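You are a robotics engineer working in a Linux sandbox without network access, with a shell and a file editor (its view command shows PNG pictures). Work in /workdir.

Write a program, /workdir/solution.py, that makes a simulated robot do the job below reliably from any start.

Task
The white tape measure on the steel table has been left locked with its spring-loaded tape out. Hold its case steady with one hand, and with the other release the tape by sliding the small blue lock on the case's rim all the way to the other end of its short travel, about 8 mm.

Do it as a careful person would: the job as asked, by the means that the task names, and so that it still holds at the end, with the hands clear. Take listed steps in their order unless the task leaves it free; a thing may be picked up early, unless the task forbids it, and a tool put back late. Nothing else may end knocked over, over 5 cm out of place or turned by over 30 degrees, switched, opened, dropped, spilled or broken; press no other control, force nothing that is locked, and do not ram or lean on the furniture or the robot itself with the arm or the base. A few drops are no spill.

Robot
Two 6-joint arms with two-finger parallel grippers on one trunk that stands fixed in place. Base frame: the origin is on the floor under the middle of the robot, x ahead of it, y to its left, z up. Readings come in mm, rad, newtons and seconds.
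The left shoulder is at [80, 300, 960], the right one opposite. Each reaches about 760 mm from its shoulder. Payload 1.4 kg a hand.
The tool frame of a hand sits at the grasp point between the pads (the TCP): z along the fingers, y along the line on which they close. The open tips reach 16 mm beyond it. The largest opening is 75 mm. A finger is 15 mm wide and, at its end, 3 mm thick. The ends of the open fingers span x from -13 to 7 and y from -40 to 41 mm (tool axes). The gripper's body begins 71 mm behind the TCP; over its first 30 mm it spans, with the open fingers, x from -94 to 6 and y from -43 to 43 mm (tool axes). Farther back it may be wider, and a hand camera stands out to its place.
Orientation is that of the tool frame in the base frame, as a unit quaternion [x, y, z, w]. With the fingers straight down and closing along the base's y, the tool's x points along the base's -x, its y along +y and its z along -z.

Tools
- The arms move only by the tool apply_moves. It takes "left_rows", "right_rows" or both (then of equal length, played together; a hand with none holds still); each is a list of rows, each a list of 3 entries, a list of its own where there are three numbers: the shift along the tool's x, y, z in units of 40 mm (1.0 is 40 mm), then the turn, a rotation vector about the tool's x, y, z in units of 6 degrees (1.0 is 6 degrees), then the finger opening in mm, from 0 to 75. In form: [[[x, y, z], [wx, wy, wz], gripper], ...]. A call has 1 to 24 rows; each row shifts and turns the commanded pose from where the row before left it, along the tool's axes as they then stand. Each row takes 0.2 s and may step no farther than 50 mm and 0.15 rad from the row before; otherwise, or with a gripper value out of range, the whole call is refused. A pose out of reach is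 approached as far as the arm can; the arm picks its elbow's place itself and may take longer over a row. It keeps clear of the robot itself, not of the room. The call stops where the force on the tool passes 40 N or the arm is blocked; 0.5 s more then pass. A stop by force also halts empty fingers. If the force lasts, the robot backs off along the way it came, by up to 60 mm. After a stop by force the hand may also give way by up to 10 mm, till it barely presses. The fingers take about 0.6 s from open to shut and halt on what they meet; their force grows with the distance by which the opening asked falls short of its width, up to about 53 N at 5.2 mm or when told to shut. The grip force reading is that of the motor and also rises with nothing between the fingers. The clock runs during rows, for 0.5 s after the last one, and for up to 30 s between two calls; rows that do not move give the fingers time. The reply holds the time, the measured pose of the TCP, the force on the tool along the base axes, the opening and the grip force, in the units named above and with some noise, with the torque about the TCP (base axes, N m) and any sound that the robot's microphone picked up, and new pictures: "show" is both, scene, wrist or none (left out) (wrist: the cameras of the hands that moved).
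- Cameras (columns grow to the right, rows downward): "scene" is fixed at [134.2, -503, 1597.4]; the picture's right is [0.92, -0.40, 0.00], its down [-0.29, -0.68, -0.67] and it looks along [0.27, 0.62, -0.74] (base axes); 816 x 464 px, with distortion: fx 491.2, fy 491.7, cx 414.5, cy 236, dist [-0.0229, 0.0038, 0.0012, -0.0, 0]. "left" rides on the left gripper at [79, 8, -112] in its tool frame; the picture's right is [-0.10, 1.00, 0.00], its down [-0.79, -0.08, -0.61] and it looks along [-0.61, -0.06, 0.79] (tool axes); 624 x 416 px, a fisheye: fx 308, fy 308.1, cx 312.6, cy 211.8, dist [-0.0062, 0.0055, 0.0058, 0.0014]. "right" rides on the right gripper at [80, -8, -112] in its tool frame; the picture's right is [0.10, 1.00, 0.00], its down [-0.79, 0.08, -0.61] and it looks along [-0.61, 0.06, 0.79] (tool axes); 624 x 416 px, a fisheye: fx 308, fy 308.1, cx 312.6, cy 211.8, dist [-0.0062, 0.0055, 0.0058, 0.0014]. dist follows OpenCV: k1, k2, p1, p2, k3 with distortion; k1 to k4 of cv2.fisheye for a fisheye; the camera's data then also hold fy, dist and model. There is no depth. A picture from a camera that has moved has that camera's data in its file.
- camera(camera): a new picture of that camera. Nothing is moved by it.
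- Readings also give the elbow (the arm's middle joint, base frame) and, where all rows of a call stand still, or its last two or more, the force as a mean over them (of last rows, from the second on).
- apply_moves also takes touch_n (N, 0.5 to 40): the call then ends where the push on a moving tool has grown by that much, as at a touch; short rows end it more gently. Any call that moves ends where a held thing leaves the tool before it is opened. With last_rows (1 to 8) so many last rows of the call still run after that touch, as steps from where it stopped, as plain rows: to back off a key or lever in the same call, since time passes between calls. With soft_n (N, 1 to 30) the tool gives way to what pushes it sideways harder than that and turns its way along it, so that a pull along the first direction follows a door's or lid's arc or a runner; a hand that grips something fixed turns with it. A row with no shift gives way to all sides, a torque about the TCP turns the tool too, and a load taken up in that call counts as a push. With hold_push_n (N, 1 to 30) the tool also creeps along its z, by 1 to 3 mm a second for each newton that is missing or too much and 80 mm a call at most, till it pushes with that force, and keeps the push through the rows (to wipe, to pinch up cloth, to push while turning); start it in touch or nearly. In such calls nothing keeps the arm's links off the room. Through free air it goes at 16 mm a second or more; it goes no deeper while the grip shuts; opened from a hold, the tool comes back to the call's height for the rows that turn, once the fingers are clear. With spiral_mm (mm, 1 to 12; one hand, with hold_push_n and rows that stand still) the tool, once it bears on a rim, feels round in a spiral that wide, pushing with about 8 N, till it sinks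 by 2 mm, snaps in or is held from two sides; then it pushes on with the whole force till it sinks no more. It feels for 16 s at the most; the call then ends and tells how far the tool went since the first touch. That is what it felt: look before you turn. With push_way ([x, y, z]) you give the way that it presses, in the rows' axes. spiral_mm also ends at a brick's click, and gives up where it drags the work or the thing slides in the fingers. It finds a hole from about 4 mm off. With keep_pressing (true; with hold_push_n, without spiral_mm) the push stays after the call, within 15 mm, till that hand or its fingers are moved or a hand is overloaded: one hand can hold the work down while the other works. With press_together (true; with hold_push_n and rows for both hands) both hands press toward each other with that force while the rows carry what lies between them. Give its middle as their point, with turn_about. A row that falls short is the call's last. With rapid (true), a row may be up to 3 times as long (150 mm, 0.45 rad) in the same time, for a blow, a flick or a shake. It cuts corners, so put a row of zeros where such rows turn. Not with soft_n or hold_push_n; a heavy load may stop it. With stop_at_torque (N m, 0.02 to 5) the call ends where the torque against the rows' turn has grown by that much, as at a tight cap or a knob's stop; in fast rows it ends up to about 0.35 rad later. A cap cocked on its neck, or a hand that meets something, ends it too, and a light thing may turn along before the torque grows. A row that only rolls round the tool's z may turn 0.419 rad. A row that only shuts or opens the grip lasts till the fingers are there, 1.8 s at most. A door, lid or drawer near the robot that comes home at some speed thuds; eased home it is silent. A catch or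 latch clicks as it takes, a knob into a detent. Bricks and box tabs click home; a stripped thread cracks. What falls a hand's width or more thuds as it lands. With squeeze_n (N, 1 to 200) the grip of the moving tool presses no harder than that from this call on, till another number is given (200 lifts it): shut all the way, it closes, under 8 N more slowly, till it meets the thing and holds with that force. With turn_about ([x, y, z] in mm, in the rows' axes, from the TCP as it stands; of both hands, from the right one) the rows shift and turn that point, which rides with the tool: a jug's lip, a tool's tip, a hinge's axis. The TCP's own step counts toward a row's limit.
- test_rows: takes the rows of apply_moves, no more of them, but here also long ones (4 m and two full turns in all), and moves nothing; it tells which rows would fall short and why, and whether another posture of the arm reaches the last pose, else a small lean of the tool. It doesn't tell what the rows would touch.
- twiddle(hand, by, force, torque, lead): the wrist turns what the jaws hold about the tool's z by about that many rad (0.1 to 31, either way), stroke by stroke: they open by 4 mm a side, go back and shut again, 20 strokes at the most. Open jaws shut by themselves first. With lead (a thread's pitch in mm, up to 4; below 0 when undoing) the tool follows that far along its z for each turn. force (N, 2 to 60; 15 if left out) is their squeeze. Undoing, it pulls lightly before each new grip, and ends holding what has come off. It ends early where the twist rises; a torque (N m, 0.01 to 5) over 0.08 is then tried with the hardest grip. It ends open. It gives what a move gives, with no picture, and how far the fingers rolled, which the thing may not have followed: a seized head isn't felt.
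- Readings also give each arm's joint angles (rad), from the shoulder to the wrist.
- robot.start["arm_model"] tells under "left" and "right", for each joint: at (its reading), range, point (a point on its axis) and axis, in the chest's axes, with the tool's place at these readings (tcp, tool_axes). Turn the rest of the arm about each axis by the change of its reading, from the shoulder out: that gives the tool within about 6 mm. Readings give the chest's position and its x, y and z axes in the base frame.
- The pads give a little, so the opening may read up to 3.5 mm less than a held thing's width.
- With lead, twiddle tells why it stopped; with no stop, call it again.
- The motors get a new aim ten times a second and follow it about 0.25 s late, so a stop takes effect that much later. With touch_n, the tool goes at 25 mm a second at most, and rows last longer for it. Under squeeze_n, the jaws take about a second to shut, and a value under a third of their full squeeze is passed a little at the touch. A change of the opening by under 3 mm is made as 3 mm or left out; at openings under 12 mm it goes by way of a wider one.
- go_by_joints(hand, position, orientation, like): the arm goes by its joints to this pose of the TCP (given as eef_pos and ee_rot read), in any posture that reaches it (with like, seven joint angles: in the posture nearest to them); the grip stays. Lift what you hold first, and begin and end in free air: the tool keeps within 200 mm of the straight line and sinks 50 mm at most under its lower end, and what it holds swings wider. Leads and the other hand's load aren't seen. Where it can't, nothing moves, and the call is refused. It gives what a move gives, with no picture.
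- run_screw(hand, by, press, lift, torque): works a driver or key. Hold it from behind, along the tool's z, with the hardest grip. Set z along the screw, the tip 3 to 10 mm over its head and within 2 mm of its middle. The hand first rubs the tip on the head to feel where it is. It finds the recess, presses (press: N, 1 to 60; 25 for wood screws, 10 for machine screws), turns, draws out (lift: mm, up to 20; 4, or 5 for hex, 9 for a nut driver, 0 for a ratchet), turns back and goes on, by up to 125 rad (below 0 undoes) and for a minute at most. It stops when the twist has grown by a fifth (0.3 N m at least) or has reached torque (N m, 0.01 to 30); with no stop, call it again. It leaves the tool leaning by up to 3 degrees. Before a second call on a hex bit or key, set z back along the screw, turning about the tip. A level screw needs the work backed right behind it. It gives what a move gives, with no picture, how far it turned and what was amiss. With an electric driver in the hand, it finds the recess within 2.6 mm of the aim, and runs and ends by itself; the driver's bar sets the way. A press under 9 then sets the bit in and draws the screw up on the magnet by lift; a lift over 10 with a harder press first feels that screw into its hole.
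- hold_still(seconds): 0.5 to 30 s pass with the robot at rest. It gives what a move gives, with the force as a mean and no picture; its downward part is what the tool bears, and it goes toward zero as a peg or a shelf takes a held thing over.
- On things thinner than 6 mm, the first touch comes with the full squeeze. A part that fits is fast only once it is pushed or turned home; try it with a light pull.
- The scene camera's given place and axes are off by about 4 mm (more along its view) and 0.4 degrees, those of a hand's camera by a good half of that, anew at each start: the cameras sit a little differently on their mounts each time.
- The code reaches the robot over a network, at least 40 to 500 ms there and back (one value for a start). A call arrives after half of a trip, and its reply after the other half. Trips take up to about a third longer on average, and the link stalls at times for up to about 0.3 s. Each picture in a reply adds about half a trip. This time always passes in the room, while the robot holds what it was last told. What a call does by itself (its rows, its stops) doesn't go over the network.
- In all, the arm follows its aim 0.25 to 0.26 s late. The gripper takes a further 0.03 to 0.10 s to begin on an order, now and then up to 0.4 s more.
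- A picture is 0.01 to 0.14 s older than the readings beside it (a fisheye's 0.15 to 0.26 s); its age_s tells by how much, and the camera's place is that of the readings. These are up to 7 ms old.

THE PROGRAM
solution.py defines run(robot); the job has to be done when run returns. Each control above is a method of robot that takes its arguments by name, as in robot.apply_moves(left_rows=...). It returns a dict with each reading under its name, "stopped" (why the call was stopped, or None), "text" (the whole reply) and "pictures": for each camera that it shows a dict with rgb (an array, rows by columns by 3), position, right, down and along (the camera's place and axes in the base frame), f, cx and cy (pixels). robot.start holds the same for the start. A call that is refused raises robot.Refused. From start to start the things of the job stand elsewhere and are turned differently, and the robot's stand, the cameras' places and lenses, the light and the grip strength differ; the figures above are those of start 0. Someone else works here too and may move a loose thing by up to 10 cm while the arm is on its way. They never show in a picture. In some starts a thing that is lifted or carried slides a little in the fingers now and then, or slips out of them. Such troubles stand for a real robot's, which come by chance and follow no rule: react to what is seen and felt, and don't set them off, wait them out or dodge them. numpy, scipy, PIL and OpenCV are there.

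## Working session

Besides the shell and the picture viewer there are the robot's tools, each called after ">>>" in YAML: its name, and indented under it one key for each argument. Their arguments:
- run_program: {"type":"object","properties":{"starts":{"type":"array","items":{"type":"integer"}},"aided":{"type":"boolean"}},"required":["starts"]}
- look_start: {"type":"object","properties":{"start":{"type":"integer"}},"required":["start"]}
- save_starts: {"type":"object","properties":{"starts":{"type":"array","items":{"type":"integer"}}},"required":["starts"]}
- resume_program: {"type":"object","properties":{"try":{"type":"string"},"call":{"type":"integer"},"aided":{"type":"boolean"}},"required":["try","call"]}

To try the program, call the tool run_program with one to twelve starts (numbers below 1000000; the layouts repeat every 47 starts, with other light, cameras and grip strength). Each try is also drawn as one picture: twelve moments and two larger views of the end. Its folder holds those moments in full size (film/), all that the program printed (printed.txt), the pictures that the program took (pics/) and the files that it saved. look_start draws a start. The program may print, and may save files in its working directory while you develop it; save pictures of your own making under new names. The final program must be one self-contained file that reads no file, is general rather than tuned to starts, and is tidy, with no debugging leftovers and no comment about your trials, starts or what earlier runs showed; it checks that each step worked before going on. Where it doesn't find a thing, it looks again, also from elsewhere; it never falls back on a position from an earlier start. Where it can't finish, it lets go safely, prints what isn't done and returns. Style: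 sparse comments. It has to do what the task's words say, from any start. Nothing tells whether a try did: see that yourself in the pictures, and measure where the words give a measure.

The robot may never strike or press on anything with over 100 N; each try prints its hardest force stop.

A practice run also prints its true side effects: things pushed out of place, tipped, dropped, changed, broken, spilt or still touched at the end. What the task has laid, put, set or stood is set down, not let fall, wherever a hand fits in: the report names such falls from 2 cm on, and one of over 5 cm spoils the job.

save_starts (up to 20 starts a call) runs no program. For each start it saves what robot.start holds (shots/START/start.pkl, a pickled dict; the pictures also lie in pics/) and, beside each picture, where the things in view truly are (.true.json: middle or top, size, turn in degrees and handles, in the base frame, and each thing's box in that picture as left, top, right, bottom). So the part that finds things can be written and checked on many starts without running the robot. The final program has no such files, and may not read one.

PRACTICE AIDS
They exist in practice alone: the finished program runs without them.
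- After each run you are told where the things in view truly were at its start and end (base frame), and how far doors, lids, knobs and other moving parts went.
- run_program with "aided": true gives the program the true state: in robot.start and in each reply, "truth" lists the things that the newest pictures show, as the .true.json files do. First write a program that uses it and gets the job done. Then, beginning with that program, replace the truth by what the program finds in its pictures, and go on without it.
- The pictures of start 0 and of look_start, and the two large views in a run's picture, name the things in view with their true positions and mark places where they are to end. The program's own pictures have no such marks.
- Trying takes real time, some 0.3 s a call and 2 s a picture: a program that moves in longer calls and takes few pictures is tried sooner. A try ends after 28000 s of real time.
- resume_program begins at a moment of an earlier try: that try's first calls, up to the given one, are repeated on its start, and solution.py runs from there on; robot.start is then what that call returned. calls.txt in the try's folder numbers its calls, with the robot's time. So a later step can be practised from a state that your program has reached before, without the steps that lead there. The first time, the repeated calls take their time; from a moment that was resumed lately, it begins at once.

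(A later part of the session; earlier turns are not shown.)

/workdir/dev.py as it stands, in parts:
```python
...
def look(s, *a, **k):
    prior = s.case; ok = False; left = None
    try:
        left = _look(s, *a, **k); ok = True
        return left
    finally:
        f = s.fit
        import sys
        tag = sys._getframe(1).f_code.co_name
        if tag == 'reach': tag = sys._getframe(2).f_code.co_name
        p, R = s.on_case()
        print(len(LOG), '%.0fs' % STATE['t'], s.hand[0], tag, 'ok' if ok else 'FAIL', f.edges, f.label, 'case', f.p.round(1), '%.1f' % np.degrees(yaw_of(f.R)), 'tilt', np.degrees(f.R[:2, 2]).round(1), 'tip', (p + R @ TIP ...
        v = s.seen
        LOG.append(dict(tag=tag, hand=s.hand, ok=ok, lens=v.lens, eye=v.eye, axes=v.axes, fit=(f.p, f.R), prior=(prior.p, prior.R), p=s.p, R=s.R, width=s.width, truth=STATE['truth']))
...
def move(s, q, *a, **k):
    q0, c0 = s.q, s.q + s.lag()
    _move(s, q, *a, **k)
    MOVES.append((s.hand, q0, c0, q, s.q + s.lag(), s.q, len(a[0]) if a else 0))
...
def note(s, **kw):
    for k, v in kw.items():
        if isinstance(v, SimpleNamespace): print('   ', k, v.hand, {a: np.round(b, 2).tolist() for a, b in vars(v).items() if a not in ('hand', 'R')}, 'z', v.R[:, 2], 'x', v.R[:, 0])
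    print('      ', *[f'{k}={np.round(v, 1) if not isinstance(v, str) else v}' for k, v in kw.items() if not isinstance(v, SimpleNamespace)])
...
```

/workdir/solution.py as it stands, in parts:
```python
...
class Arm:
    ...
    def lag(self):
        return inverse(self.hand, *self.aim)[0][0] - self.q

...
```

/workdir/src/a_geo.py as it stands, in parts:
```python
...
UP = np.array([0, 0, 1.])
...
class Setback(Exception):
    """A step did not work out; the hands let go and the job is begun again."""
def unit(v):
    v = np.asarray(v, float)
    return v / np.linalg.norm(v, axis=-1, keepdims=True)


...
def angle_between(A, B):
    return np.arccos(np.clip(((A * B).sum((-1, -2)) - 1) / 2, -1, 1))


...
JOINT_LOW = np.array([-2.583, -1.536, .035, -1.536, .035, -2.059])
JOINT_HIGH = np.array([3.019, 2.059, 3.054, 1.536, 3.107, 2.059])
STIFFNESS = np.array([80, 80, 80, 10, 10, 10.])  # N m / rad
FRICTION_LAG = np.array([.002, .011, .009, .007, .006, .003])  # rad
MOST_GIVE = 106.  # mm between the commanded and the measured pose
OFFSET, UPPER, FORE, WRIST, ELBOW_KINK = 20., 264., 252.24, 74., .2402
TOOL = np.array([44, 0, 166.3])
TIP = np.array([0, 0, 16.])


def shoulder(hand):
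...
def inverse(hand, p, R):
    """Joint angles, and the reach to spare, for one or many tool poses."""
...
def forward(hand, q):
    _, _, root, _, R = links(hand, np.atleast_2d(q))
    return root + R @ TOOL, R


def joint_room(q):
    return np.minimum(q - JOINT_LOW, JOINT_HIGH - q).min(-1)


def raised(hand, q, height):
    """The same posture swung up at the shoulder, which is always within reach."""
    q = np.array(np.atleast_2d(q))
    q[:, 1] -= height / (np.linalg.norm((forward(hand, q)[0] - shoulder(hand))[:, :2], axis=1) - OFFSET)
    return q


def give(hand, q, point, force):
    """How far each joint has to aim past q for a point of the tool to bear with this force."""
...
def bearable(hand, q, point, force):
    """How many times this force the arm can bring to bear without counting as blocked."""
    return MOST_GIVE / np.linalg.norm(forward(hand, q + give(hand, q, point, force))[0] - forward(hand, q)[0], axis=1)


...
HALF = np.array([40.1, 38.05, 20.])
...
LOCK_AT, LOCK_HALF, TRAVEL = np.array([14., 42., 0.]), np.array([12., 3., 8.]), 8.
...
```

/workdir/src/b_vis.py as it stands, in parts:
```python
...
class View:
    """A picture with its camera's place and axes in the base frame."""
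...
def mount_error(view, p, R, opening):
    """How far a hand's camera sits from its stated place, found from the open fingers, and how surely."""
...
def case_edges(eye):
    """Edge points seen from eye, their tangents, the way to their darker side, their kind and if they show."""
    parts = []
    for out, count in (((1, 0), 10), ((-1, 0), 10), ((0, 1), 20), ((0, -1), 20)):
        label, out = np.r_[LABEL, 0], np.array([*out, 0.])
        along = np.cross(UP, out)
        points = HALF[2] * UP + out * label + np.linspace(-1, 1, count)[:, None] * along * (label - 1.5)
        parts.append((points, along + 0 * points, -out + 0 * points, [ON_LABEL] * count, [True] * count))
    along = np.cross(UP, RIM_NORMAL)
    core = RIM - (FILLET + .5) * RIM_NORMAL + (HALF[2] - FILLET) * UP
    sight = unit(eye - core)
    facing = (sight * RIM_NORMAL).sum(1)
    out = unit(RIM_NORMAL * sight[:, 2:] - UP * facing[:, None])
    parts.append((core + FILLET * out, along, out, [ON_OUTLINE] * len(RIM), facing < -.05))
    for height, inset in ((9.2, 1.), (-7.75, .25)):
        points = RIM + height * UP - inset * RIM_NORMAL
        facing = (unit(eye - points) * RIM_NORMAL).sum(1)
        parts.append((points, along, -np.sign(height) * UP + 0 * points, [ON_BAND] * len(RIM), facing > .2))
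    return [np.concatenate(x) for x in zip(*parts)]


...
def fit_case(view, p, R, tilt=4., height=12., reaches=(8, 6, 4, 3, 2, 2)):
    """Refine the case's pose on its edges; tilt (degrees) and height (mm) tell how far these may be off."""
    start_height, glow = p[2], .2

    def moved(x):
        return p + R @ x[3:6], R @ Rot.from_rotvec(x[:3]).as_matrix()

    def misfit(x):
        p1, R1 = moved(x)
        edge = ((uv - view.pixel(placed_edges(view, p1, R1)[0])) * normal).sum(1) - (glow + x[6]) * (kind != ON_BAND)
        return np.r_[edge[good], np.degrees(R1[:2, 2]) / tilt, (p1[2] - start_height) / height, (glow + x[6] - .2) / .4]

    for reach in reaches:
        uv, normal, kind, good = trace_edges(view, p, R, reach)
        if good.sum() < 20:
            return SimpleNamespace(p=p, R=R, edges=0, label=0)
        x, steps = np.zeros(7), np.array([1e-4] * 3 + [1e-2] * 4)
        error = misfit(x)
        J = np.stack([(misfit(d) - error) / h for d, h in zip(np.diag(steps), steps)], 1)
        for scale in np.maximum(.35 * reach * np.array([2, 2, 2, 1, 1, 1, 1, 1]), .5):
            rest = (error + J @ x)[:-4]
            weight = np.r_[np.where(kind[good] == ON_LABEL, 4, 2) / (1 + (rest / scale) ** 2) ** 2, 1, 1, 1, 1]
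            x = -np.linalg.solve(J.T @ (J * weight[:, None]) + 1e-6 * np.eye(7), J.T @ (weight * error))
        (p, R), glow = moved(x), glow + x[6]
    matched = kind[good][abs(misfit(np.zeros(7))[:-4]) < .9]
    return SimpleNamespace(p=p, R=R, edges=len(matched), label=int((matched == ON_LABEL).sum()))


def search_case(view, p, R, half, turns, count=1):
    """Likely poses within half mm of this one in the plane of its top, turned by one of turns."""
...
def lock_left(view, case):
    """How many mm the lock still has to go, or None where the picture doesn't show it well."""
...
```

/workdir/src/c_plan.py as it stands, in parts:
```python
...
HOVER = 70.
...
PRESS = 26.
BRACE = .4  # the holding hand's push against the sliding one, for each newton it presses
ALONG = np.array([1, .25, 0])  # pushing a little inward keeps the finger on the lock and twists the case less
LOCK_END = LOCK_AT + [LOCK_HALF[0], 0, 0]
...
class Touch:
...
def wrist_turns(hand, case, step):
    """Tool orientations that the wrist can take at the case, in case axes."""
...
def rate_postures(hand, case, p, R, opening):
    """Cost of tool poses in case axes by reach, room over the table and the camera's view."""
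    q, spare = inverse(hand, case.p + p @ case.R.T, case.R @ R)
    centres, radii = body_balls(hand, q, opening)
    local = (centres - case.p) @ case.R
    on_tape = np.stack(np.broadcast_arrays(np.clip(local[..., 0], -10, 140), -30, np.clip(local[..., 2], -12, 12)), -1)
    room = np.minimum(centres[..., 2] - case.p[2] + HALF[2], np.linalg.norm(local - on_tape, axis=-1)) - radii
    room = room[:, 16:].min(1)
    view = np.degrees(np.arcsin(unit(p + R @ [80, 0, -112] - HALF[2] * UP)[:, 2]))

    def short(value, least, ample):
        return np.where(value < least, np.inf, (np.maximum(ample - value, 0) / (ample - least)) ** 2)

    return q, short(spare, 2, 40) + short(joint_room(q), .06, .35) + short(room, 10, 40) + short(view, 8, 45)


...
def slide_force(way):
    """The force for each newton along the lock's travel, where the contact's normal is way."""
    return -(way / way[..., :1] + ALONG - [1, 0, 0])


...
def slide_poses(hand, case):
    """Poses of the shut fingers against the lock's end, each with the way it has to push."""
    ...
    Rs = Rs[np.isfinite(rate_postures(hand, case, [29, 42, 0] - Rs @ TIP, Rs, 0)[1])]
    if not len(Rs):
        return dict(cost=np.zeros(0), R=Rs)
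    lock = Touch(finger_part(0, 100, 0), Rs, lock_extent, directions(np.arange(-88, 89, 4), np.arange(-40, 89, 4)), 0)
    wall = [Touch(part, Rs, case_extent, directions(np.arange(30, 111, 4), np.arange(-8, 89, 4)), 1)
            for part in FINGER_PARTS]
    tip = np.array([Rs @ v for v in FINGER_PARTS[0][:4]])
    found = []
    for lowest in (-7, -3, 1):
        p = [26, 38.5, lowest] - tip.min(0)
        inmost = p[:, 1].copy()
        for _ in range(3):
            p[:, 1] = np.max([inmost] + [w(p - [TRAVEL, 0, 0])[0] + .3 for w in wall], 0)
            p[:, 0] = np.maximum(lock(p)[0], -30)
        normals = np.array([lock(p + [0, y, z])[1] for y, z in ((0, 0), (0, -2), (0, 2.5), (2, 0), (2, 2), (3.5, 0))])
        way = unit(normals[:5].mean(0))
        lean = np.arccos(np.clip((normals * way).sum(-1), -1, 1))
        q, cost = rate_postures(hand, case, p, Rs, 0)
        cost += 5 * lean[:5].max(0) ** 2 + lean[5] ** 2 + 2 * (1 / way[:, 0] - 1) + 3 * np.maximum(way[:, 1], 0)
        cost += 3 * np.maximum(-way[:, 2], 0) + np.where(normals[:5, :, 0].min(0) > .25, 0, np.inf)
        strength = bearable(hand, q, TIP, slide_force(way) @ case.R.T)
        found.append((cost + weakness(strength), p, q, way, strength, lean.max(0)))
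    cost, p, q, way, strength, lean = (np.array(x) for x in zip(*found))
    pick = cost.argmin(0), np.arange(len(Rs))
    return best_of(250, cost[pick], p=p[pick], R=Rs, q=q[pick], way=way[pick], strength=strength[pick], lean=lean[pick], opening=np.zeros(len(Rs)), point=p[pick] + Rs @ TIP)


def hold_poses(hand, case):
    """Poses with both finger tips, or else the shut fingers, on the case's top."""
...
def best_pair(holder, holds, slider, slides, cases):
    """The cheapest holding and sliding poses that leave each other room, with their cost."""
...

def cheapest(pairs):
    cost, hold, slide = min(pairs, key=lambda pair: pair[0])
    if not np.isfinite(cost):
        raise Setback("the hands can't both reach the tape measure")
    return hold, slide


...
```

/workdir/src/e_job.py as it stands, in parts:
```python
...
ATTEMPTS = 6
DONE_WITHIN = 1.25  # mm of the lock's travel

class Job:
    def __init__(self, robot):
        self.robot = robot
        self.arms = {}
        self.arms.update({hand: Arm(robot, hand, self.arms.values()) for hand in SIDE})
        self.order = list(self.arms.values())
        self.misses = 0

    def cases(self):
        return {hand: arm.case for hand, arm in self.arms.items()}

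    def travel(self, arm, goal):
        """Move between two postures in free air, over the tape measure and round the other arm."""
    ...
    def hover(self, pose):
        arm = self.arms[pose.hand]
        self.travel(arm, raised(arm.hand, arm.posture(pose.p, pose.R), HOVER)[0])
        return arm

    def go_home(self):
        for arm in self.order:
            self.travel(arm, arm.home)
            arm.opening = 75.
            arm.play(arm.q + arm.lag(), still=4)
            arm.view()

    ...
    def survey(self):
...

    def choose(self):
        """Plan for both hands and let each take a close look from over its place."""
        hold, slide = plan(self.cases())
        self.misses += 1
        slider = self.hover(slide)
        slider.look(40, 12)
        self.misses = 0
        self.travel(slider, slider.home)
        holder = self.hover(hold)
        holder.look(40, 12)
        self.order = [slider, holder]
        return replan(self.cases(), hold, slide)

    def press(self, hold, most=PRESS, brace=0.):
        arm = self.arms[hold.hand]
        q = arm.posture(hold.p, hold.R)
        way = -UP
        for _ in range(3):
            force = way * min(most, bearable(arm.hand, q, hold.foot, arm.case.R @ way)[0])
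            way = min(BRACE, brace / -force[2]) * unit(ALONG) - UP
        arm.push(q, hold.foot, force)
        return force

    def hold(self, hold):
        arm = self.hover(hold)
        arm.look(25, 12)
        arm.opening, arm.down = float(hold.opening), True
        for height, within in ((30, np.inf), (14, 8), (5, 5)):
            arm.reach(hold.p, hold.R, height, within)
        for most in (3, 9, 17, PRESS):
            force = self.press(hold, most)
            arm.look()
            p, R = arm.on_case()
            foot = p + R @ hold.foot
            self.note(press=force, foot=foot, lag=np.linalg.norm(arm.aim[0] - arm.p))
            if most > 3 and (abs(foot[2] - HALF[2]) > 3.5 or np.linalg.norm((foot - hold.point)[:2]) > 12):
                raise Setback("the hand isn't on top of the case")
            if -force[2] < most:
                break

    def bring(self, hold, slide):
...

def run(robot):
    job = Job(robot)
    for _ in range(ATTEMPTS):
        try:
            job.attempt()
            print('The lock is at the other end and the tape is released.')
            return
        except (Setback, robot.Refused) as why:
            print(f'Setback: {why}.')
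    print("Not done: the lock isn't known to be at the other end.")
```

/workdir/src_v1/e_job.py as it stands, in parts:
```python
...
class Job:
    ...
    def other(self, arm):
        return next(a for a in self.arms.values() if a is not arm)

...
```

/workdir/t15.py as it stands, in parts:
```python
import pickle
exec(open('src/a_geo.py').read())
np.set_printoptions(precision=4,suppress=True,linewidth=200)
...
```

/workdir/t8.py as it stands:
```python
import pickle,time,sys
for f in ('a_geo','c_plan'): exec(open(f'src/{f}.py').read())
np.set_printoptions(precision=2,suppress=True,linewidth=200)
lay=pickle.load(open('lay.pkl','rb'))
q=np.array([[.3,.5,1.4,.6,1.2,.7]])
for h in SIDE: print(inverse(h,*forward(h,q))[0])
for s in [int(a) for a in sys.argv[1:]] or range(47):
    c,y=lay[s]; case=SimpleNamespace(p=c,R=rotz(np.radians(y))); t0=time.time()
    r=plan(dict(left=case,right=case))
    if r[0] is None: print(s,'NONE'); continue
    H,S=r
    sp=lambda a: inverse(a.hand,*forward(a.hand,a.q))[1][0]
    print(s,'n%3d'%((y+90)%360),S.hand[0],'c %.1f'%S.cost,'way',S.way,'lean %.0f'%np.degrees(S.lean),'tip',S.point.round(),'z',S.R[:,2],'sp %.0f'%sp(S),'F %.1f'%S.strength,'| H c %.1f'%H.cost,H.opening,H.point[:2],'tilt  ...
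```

View /workdir/view/sheet.png

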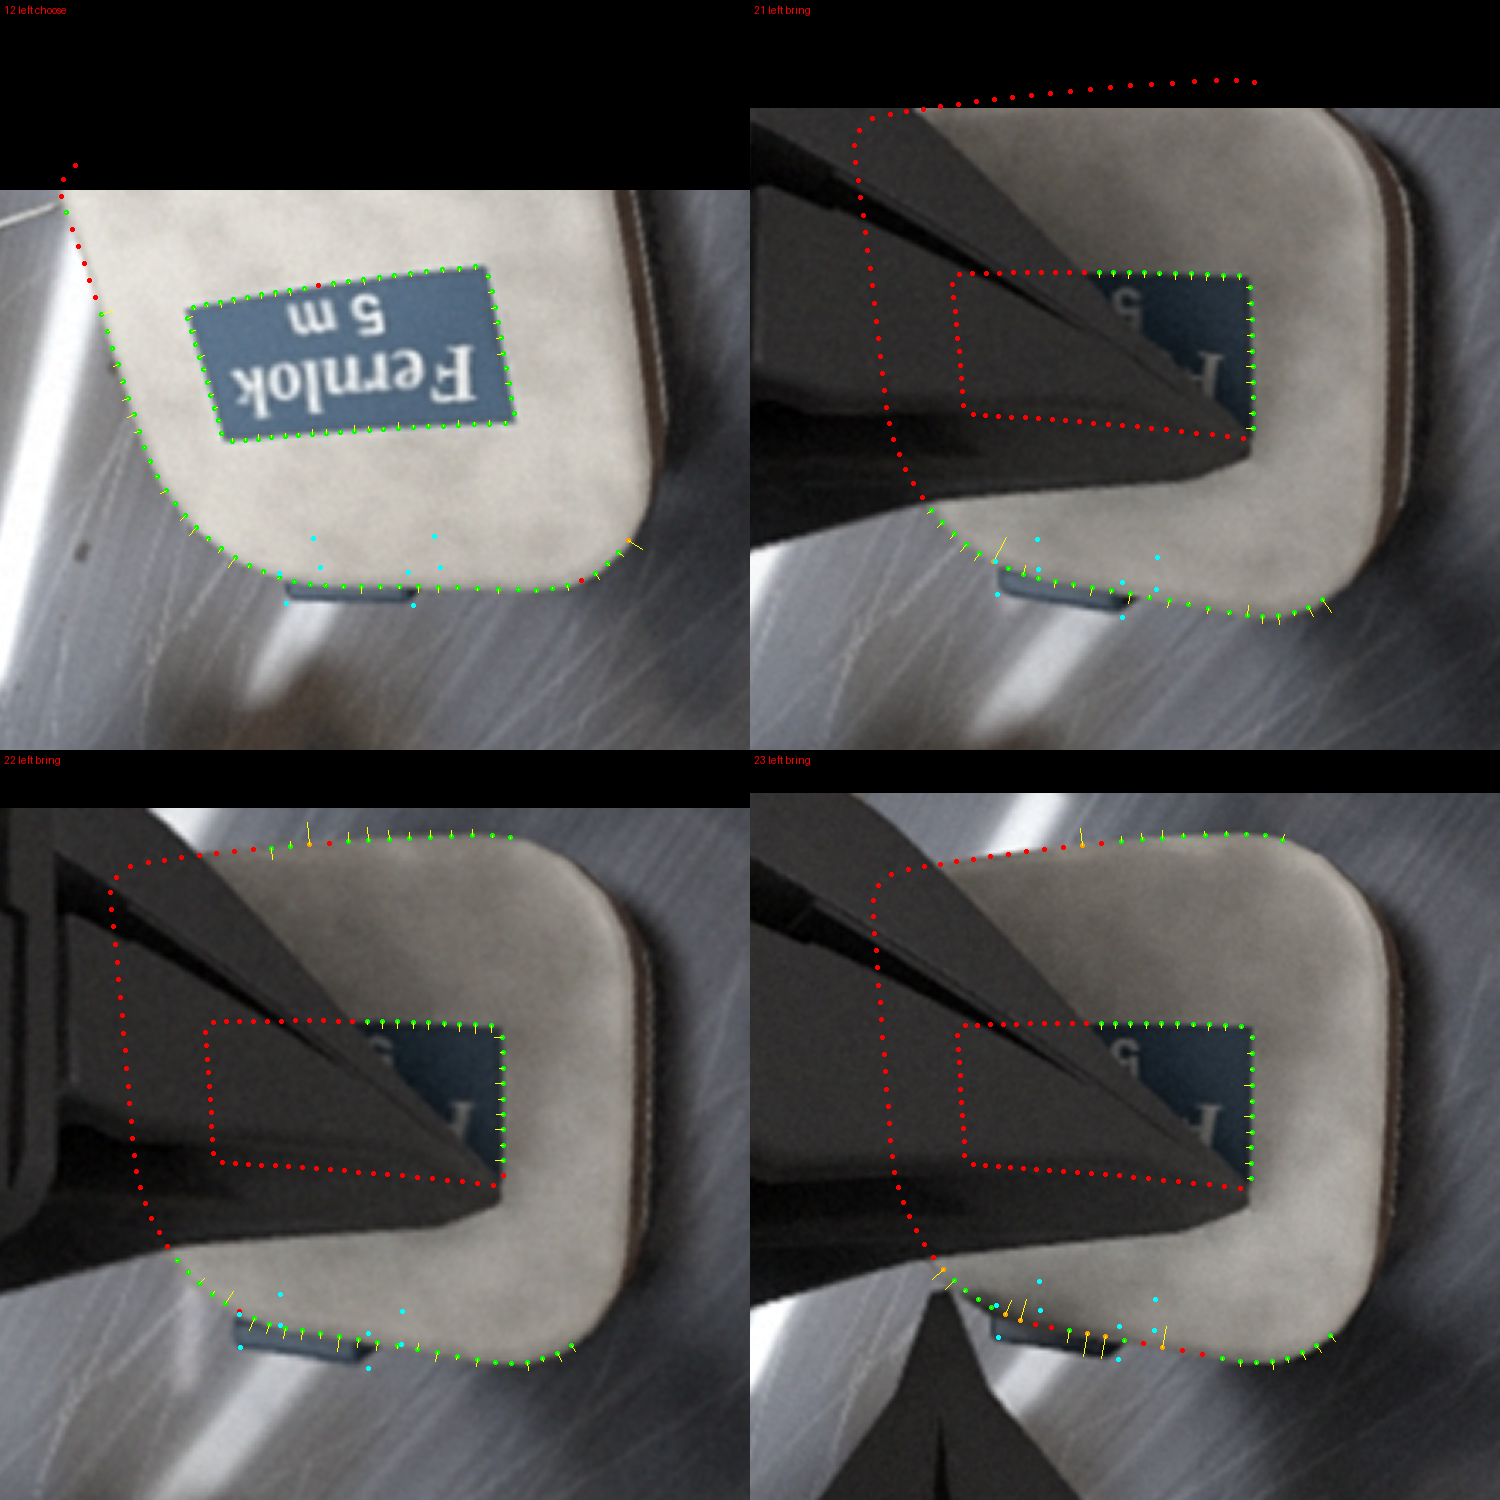

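```bash
cd /workdir && python3 - <<'EOF'
s=open('src/b_vis.py').read()
s=s.replace("for height, inset in ((9.2, 1.), (-7.75, .25)):","for height, inset, least in ((9.2, .9, .1), (-7.75, .25, .2)):").replace("facing > .2))","facing > least))")
s=s.replace("start_height, glow = p[2], .2","start_height, start_up, glow = p[2], R[:2, 2], .2").replace("np.degrees(R1[:2, 2]) / tilt","np.degrees(R1[:2, 2] - start_up) / tilt")
s='\n'.join(l for l in s.split('\n') if not l.strip().startswith('DBG'))
open('src/b_vis.py','w').write(s)

s=open('src/a_geo.py').read()
s=s.replace("FRICTION_LAG = np.array([.002, .011, .009, .007, .006, .003])","FRICTION_LAG = np.array([.003, .012, .008, .006, .005, .003])")
s=s.replace("MOST_GIVE = 106.","MOST_GIVE = 110.")
open('src/a_geo.py','w').write(s)

s=open('src/c_plan.py').read()
s=s.replace("return q, short(spare, 2, 40) + short(joint_room(q), .06, .35)","return q, short(spare, 1, 40) + short(spare, 1, 10) + short(joint_room(q), .06, .35)")
old=s[s.index("        normals = np.array([lock(p + [0, y, z])"):s.index("        strength = bearable(hand, q, TIP")]
new='''        misses = (0, 0), (0, -2), (0, 2.5), (2, 0), (2, 2), (3.5, 0), (0, 5)
        normals = np.array([lock(p + [0, y, z])[1] for y, z in misses])
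        way = unit(normals[:5].mean(0))
        lean = np.arccos(np.clip((normals * way).sum(-1), -1, 1))
        q, cost = rate_postures(hand, case, p, Rs, 0)
        cost += 5 * lean[:5].max(0) ** 2 + (lean[5:] ** 2).sum(0) + 2 * (1 / way[:, 0] - 1) + 3 * np.maximum(way[:, 1], 0)
        cost += 3 * np.maximum(-way[:, 2], 0) + np.where(normals[:5, :, 0].min(0) > .25, 0, np.inf)
'''
s=s.replace(old,new).replace("for lowest in (-7, -3, 1):","for lowest in (-9, -6, -2.5, 1):")
old=s[s.index("def cheapest(pairs):"):]
new='''def unlike(poses, hand, liked, shunned=()):
    """Add a cost for turning away from a liked pose and for being near one that failed."""
    for pose in (*liked, *shunned):
        if pose.hand == hand:
            turn = angle_between(poses['R'], pose.R)
            poses['cost'] += 3 * np.exp(-(turn / .3) ** 2) if pose in shunned else np.minimum(turn, .6) - .6
    return poses


def plan(cases, shunned, hold=None, slide=None, held_at=None):
    """Holding and sliding poses; cases holds the case's pose as each arm has it.

    Poses like hold and slide are preferred; held_at is the holding arm's posture once it presses.
    """
    pairs = []
    for holder, slider in (('left', 'right'), ('right', 'left')):
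        if held_at is None:
            holds = unlike(hold_poses(holder, cases[holder]), holder, [hold] if hold else [])
        elif holder == hold.hand:
            holds = dict(cost=np.zeros(1), q=held_at[None], opening=np.array([hold.opening]))
        else:
            continue
        slides = unlike(slide_poses(slider, cases[slider]), slider, [slide] if slide else [], shunned)
        pairs.append(best_pair(holder, holds, slider, slides, cases))
    cost, hold, slide = min(pairs, key=lambda pair: pair[0])
    if not np.isfinite(cost):
        raise Setback("the hands can't both reach the tape measure")
    return hold, slide


def lookout(hand, case):
    """The cost and the posture of this hand's best view of the lock."""
    Rs = wrist_turns(hand, case, 9)
    sight = Rs @ unit([-.35, 0, .94])
    found = []
    for distance in (230, 290):
        p = LOCK_AT - distance * sight - Rs @ CAMERA
        q, cost = rate_postures(hand, case, p, Rs, 75)
        lowest = (p + Rs @ TIP)[:, 2] - 40 * abs(Rs[:, 2, 1])
        cost += 8 * (1 + sight @ [0, .55, .83]) + distance / 300 + np.where(lowest > HALF[2] + 25, 0, np.inf)
        found.append((cost.min(), q[cost.argmin()]))
    return min(found, key=lambda f: f[0])
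'''
s=s.replace(old,new).replace("p + R @ [80, 0, -112] - HALF","p + R @ CAMERA - HALF")
s=s.replace("    for pose in (*liked, *shunned):\n        if pose.hand == hand:\n            turn = angle_between(poses['R'], pose.R)\n            poses['cost'] += 3 * np.exp(-(turn / .3) ** 2) if pose in shunned else np.minimum(turn, .6) - .6\n",
"""    if liked and liked.hand == hand:
        poses['cost'] += np.minimum(angle_between(poses['R'], liked.R) - .5, 0)
    for pose in shunned:
        poses['cost'] += (pose.hand == hand) * 3 * np.exp(-(angle_between(poses['R'], pose.R) / .3) ** 2)
""").replace("[hold] if hold else []","hold").replace("[slide] if slide else []","slide")
open('src/c_plan.py','w').write(s)
s=open('src/a_geo.py').read()
s=s.replace("TIP = np.array([0, 0, 16.])\n","TIP = np.array([0, 0, 16.])\nCAMERA = np.array([80, 0, -112.])\n")
open('src/a_geo.py','w').write(s)
s=open('t8.py').read().replace("r=plan(dict(left=case,right=case))","r=plan(dict(left=case,right=case),[])")
open('t8.py','w').write(s)
EOF
cat > src/d_arm.py <<'EOF'


# Moving

def near(case, other, mm, degrees):
    return np.linalg.norm(case.p - other.p) < mm and angle_between(case.R, other.R) < np.radians(degrees)


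class Arm:
    def __init__(self, robot, hand, both):
        self.robot, self.hand, self.both = robot, hand, both
        self.read(robot.start)
        self.aim, self.opening = (self.p, self.R), 75.
        self.sag, self.friction = np.zeros(6), FRICTION_LAG
        self.home = raised(hand, self.q, 90)[0]
        stated = View(robot.start['pictures'][hand])
        p, R = robot.start[hand + '_eef_pos'], Rot.from_quat(robot.start[hand + '_ee_rot']).as_matrix()
        self.camera_place, self.camera_axes = R.T @ (stated.eye - p), R.T @ stated.axes
        self.mounts = []
        self.case = None
        self.down = False
        self.mounted(robot.start['pictures'][hand])

    def read(self, reply):
        self.q = np.delete(reply[self.hand + '_joint angles'], 2)
        (self.p,), (self.R,) = forward(self.hand, self.q)
        self.width = reply[self.hand + '_gripper_width']

    def aimed(self):
        return inverse(self.hand, *self.aim)[0][0]

    def rows_to(self, aim, goal, step, ease):
        start = inverse(self.hand, *aim)[0][0]
        ps, Rs = forward(self.hand, np.linspace(start, goal, 21))
        length, turn = np.linalg.norm(np.diff(ps, axis=0), axis=1).max(), angle_between(Rs[1:], Rs[:-1]).max()
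        t = np.linspace(1, 0, int(20 * ease * max(length / step, turn / .12)) + ease + 1)[1:, None]
        for p, R in zip(*forward(self.hand, goal + (start - goal) * t ** ease)):
            turn = Rot.from_matrix(aim[1].T @ R).as_rotvec(degrees=True)
            yield [(aim[1].T @ (p - aim[0]) / 40).tolist(), (turn / 6).tolist(), self.opening], (p, R)
            aim = p, R

    def play(self, postures, step=25., still=1, rows_a_call=24, ease=2):
        """Lead the commanded pose through these postures, straight in joint space."""
        path = [(None, self.aim)]
        postures = np.clip(np.atleast_2d(postures), JOINT_LOW + [.02, .02, .27, .02, .02, .02], JOINT_HIGH - .02)
        for i, goal in enumerate(postures, 1):
            path += self.rows_to(path[-1][1], goal, step, ease if i == len(postures) else 1)
        for i in range(1, len(path), rows_a_call - still):
            rows, aims = zip(*path[i:i + rows_a_call - still])
            rest = [[[0, 0, 0], [0, 0, 0], self.opening]] * still * (aims[-1] is path[-1][1])
            order = {self.hand + '_rows': [*rows, *rest]}
            if 'fall short' in self.robot.test_rows(**order)['text']:
                raise Setback(f"the {self.hand} arm can't go where it should")
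            reply = self.robot.apply_moves(**order)
            for arm in self.both:
                arm.read(reply)
            self.aim = aims[-1]
            if reply['stopped'] or 'out of reach' in reply['text']:
                self.aim = self.p, self.R
                raise Setback(f"the {self.hand} arm was held up: {reply['stopped'] or 'out of reach'}")

    def move(self, q, via=(), step=25.):
        """Go to a posture in free air, aiming past it by what each joint's friction holds back."""
        start = via[-1] if len(via) else self.q
        way = np.sign(q - start) * (abs(q - start) > .0015)
        self.play([*via, q + self.sag + way * self.friction], step)
        way = np.where((abs(self.q - start) > .003) & (len(via) == 0), np.sign(self.q - start), way)
        surprise = abs(way) * np.clip(self.aimed() - self.q - self.sag - way * self.friction, -.012, .012)
        self.sag = self.sag + .55 * surprise
        self.friction = np.clip(self.friction + .25 * way * surprise, .3 * FRICTION_LAG, 1.7 * FRICTION_LAG)

    def push(self, q, point, force, sliding=False):
        """Bear on a point (tool axes) with a force (case axes) through the joints' give, at q or sliding there."""
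        way = sliding * np.clip((q - self.q) / .002, -1, 1)
        self.play(q + self.sag + way * self.friction + give(self.hand, q, point, self.case.R @ force), 12., 1, 4, 1)

    def posture(self, p, R, height=0):
        return raised(self.hand, inverse(self.hand, self.case.p + self.case.R @ p, self.case.R @ R)[0], height)[0]

    def on_case(self, point):
        return self.case.R.T @ (self.p + self.R @ point - self.case.p)

    def mounted(self, picture):
        view = View(picture)
        view.eye, view.axes = self.p + self.R @ self.camera_place, self.R @ self.camera_axes
        if self.width > 73:
            self.mounts.append(mount_error(view, self.p, self.R, self.width))
        surest = max(share for _, share in self.mounts)
        view.eye = view.eye + self.R @ np.median([error for error, share in self.mounts if share > .85 * surest], 0)
        return view

    def view(self):
        return self.mounted(self.robot.camera(camera=self.hand)['pictures'][self.hand])

    def look(self, doubt=12):
        """Find the case within about doubt mm of where it was last seen; gives the lock's way left, if it shows."""
        for _ in range(2):
            self.seen = view = self.view()
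            turns = np.radians(4 * np.arange(-(doubt // 10), doubt // 10 + 1))
            guesses = [self.case] + search_case(view, self.case.p, self.case.R, doubt, turns, 2)
            self.fit = fit = max((fit_case(view, g.p, g.R, doubt / 16, doubt / 7) for g in guesses), key=lambda f: f.edges + f.label)
            clear = fit.edges >= 45 and fit.label >= 12 and near(fit, self.case, 1.6 * doubt, doubt / 1.5)
            if clear or fit.edges >= 28 and near(fit, self.case, 6, 3):
                self.case = fit
                return lock_left(view, fit)
        raise Setback("the tape measure isn't where it was")

    def reach(self, p, R, height, within=np.inf):
        """Go to a pose in case axes, or this high over it, and mend the miss by looking."""
        for _ in range(4):
            self.move(self.posture(p, R, height), step=15.)
            self.look()
            (goal,), (axes,) = forward(self.hand, self.posture(p, R, height))
            miss = np.linalg.norm(goal - self.p + (axes - self.R) @ TIP)
            if miss < within:
                return
        if miss > within + 3:
            raise Setback(f"the {self.hand} hand doesn't settle where it should")
EOF
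python3 - <<'EOF'
s=open('/workdir/src/e_job.py').read()
s=s.replace("self.travel(arm, raised(arm.hand, arm.posture(pose.p, pose.R), HOVER)[0])","self.travel(arm, arm.posture(pose.p, pose.R, HOVER))")
s=s.replace("arm.play(arm.q + arm.lag(), still=4)","arm.play(arm.aimed(), still=3)")
s=s.replace("        self.misses = 0\n\n    def cases","        self.misses = 0\n        self.shunned = []\n        self.left = TRAVEL\n\n    def cases")
old=s[s.index("    def choose(self):"):]
new='''    def choose(self):
        """Plan for both hands and let each take a close look from over its place."""
        hold, slide = plan(self.cases(), self.shunned)
        self.misses += 1
        slider = self.hover(slide)
        slider.look(40)
        self.misses = 0
        self.travel(slider, slider.home)
        self.order.sort(key=lambda arm: arm is slider)
        self.hover(hold).look(40)
        hold, slide = plan(self.cases(), self.shunned, hold, slide)
        self.order = [self.arms[slide.hand], self.arms[hold.hand]]
        if slide.hand != slider.hand:
            self.travel(self.order[0], self.order[0].home)
        return hold, slide

    def press(self, hold, most=PRESS, brace=0.):
        arm = self.arms[hold.hand]
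        q = arm.posture(hold.p, hold.R)
        way = -UP
        for _ in range(3):
            force = way * min(most, bearable(arm.hand, q, hold.foot, arm.case.R @ way)[0])
            way = min(BRACE, brace / -force[2]) * unit(ALONG) - UP
        arm.push(q, hold.foot, force)
        return force

    def hold(self, hold):
        """Set the fingers on the case's top and press it to the table."""
        arm = self.hover(hold)
        arm.look(25)
        arm.opening, arm.down = float(hold.opening), True
        for height, within in ((30, np.inf), (14, 8), (5, 5)):
            arm.reach(hold.p, hold.R, height, within)
        arm.push(arm.posture(hold.p, hold.R, -2), hold.foot, -UP, True)
        for most in (4, 10, 18, PRESS):
            force = self.press(hold, most)
            arm.look()
            miss = arm.on_case(hold.foot) - hold.point
            self.note(press=force, miss=miss, lag=np.linalg.norm(arm.aim[0] - arm.p))
            if abs(miss[2] + 1) > 3.5 or np.linalg.norm(miss) > 12:
                raise Setback("the hand isn't on top of the case")
            if -force[2] < most:
                break

    def bring(self, hold, slide):
        """Lower the shut fingers beside the case, just before the lock's end."""
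        slider, holder = self.order
        slider.opening = 0.
        self.hover(slide).look(20)
        held, slide = plan(self.cases(), self.shunned, hold, slide, holder.q)
        self.note(slide=slide, room=held.room)
        self.hover(slide).look(20)
        slider.down = True
        aside = 6 * slide.way + [0, 3, 0]
        for offset, height, within in ((aside, 32, 6), (aside, 12, 4), (aside, 0, 3), (3 * slide.way, 0, 2)):
            slider.reach(slide.p + offset, slide.R, height, within)
        return slide

    def push_lock(self, slide, gone, force):
        """Lead the fingers along the lock's travel with this force; False if the arm can't give that much."""
        arm = self.order[0]
        q, point = arm.posture(slide.p - [gone, 0, 0], slide.R), slide.R.T @ (LOCK_END + 5 * UP - slide.p)
        for steep in np.arange(1, .45, -.05):
            way = slide_force(slide.way) * [1, 1, steep]
            if bearable(arm.hand, q, point, arm.case.R @ way) >= force:
                arm.push(q, point, force * way, force > 0 or gone < 2)
                return True
        return False

    def slide(self, hold, slide):
        """Push the lock, harder whenever it stands still and braced by the holding hand, till it is at its stop."""
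        arm = self.order[0]
        before, tip = arm.case, slide.p + slide.R @ TIP
        force, gone, first_stand, stands = 0, -1., None, 0
        try:
            while stands < 3 and force < MOST_FORCE and self.push_lock(slide, np.clip(gone, -1, TRAVEL) + 2.5, force):
                brace = None
                if force > 2:
                    with suppress(Setback):
                        brace = self.press(hold, brace=.7 * (force - 1))
                left = arm.look()
                off = tip - arm.on_case(TIP)
                last, gone = gone, off @ slide.way / slide.way[0]
                self.note(force=force, gone=gone, left=str(left), off=-off, brace=str(brace), shift=arm.case.p - before.p, lag=np.linalg.norm(arm.aim[0] - arm.p))
                if not near(arm.case, before, 12, 6):
                    raise Setback('the case slipped')
                if gone > TRAVEL + 8 or np.linalg.norm(off[1:]) > 10:
                    raise Setback('the fingers slipped off the lock')
                if gone > last + 1:
                    stands = 0
                    continue
                first_stand = gone if first_stand is None else first_stand
                stands += gone > first_stand + self.left - 2.5
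                force += FORCE_STEP
        finally:
            with suppress(Setback):
                arm.push(arm.q, TIP, force / 2 * slide_force(slide.way))
                self.press(hold)
            arm.push(arm.q, TIP, 0 * UP)
        p = arm.on_case(0 * TIP) + 5 * slide.way + [0, 4, 0]
        for height in (3, 30):
            arm.reach(p, slide.R, height)

    def let_go(self):
        for arm in self.order:
            if arm.down:
                with suppress(Setback, self.robot.Refused):
                    arm.push(arm.q, TIP, 0 * UP)
                with suppress(Setback, self.robot.Refused):
                    arm.move(raised(arm.hand, arm.q, HOVER)[0])
                    arm.down = False

    def check(self):
        """How far the lock still has to go, as seen with both hands clear of the case."""
        self.go_home()
        for (cost, q), arm in sorted(((lookout(arm.hand, arm.case), arm) for arm in self.order), key=lambda x: x[0][0]):
            if np.isfinite(cost):
                self.travel(arm, q)
                left = arm.look(40)
                self.travel(arm, arm.home)
                if left is not None:
                    return left
        raise Setback("the lock can't be seen")

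    def attempt(self):
        self.go_home()
        self.survey()
        hold, slide = self.choose()
        self.note(hold=hold, slide=slide)
        try:
            self.hold(hold)
            slide = self.bring(hold, slide)
            self.shunned.append(slide)
            try:
                self.slide(hold, slide)
            except Setback as why:
                print(f'Setback: {why}.')
        finally:
            self.let_go()
        self.left = self.check()
        if self.left > DONE_WITHIN:
            raise Setback(f'the lock is {self.left:.0f} mm short of its stop')


'''+s[s.index("def run(robot):"):]
s=s.replace(old,new).replace("DONE_WITHIN = 1.25","FORCE_STEP, MOST_FORCE = .8, 16.\nDONE_WITHIN = 1.25")
open('/workdir/src/e_job.py','w').write(s)
s=open('/workdir/dev.py').read()
s=s.replace("        p, R = s.on_case()\n","").replace("(p + R @ TIP).round(1)","s.on_case(TIP).round(1)").replace("s.q + s.lag()","s.aimed()")
open('/workdir/dev.py','w').write(s)
EOF
./mk.sh; for i in 0 1; do python3 t8.py $(echo 5 28 2 7 35 27 40 45 44 30 | tr ' ' '\n' | awk "NR%2==$i") > /tmp/p$i.txt & done; wait; cat /tmp/p[01].txt | grep -v '^\[' | sort -n; python3 -c "
import pickle;l=pickle.load(open('lay.pkl','rb'))
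for s in (7,35,27,2,45,28,40,44): print(s,l[s])"
```

```text
2 n 27 r c 6.3 way [0.67 0.68 0.3 ] lean 9 tip [27. 56.  1.] z [-0.38  0.62 -0.68] sp 5 F 8.0 | H c 1.0 0.0 [-22.  18.] tilt 34 sp 35 F 12.6 N 16 room 37 2.6s
5 n301 r c 1.8 way [ 1.   -0.04  0.  ] lean 24 tip [28. 45.  1.] z [-0.89  0.11 -0.45] sp 22 F 23.0 | H c 2.4 0.0 [-10.  18.] tilt 48 sp 24 F 8.4 N 15 room 32 3.0s
7 n 23 l c 6.8 way [ 0.46 -0.04  0.89] lean 6 tip [47. 52.  2.] z [ 0.76  0.31 -0.57] sp 23 F 5.2 | H c 8.0 0.0 [-10.   8.] tilt 71 sp 29 F 3.3 N 7 room 11 2.3s
27 n 41 l c 0.7 way [0.88 0.   0.47] lean 0 tip [35. 44.  4.] z [ 0.45  0.02 -0.89] sp 22 F 11.8 | H c 7.2 0.0 [-22.  18.] tilt 72 sp 10 F 4.6 N 7 room 24 2.8s
28 n 36 l c 2.0 way [0.75 0.07 0.66] lean 10 tip [35. 45.  3.] z [ 0.51 -0.1  -0.85] sp 10 F 10.4 | H c 2.5 0.0 [-10.  18.] tilt 39 sp 35 F 7.8 N 14 room 14 3.9s
30 n327 r c 1.4 way [ 0.99 -0.17  0.  ] lean 10 tip [30. 45. -3.] z [-0.77  0.31 -0.55] sp 13 F 19.5 | H c 0.8 40.0 [0. 6.] tilt 30 sp 22 F 10.3 N 18 room 36 3.2s
35 n 39 l c 8.3 way [ 0.5  -0.07  0.87] lean 14 tip [39. 47.  4.] z [ 0.76  0.11 -0.63] sp 2 F 4.6 | H c 2.9 0.0 [-22.  18.] tilt 47 sp 24 F 7.9 N 12 room 6 2.1s
40 n 41 l c 0.8 way [ 0.81 -0.03  0.59] lean 16 tip [34. 45.  3.] z [ 0.42 -0.15 -0.89] sp 22 F 12.4 | H c 2.7 0.0 [-10.  18.] tilt 39 sp 25 F 7.7 N 14 room 13 4.3s
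44 n 33 r c 3.2 way [0.92 0.32 0.25] lean 65 tip [32. 50.  4.] z [ 0.02  0.53 -0.85] sp 29 F 10.9 | H c 1.0 0.0 [-22.  18.] tilt 41 sp 34 F 12.9 N 16 room 19 3.7s
45 n 77 l c 3.9 way [0.76 0.26 0.6 ] lean 30 tip [35. 44.  2.] z [ 0.5  -0.44 -0.75] sp 9 F 8.8 | H c 2.5 0.0 [-22.  18.] tilt 47 sp 38 F 8.2 N 11 room 25 2.3s
7 (array([621., 186., 885.]), -67.0)
35 (array([611., -29., 885.]), -51.0)
27 (array([541., 277., 885.]), -49.0)
2 (array([556.,  23., 885.]), -63.0)
45 (array([616.,  22., 885.]), -13.0)
28 (array([513.,  52., 885.]), -54.0)
40 (array([492.,  93., 885.]), -49.0)
44 (array([533., -19., 885.]), -57.0)
```

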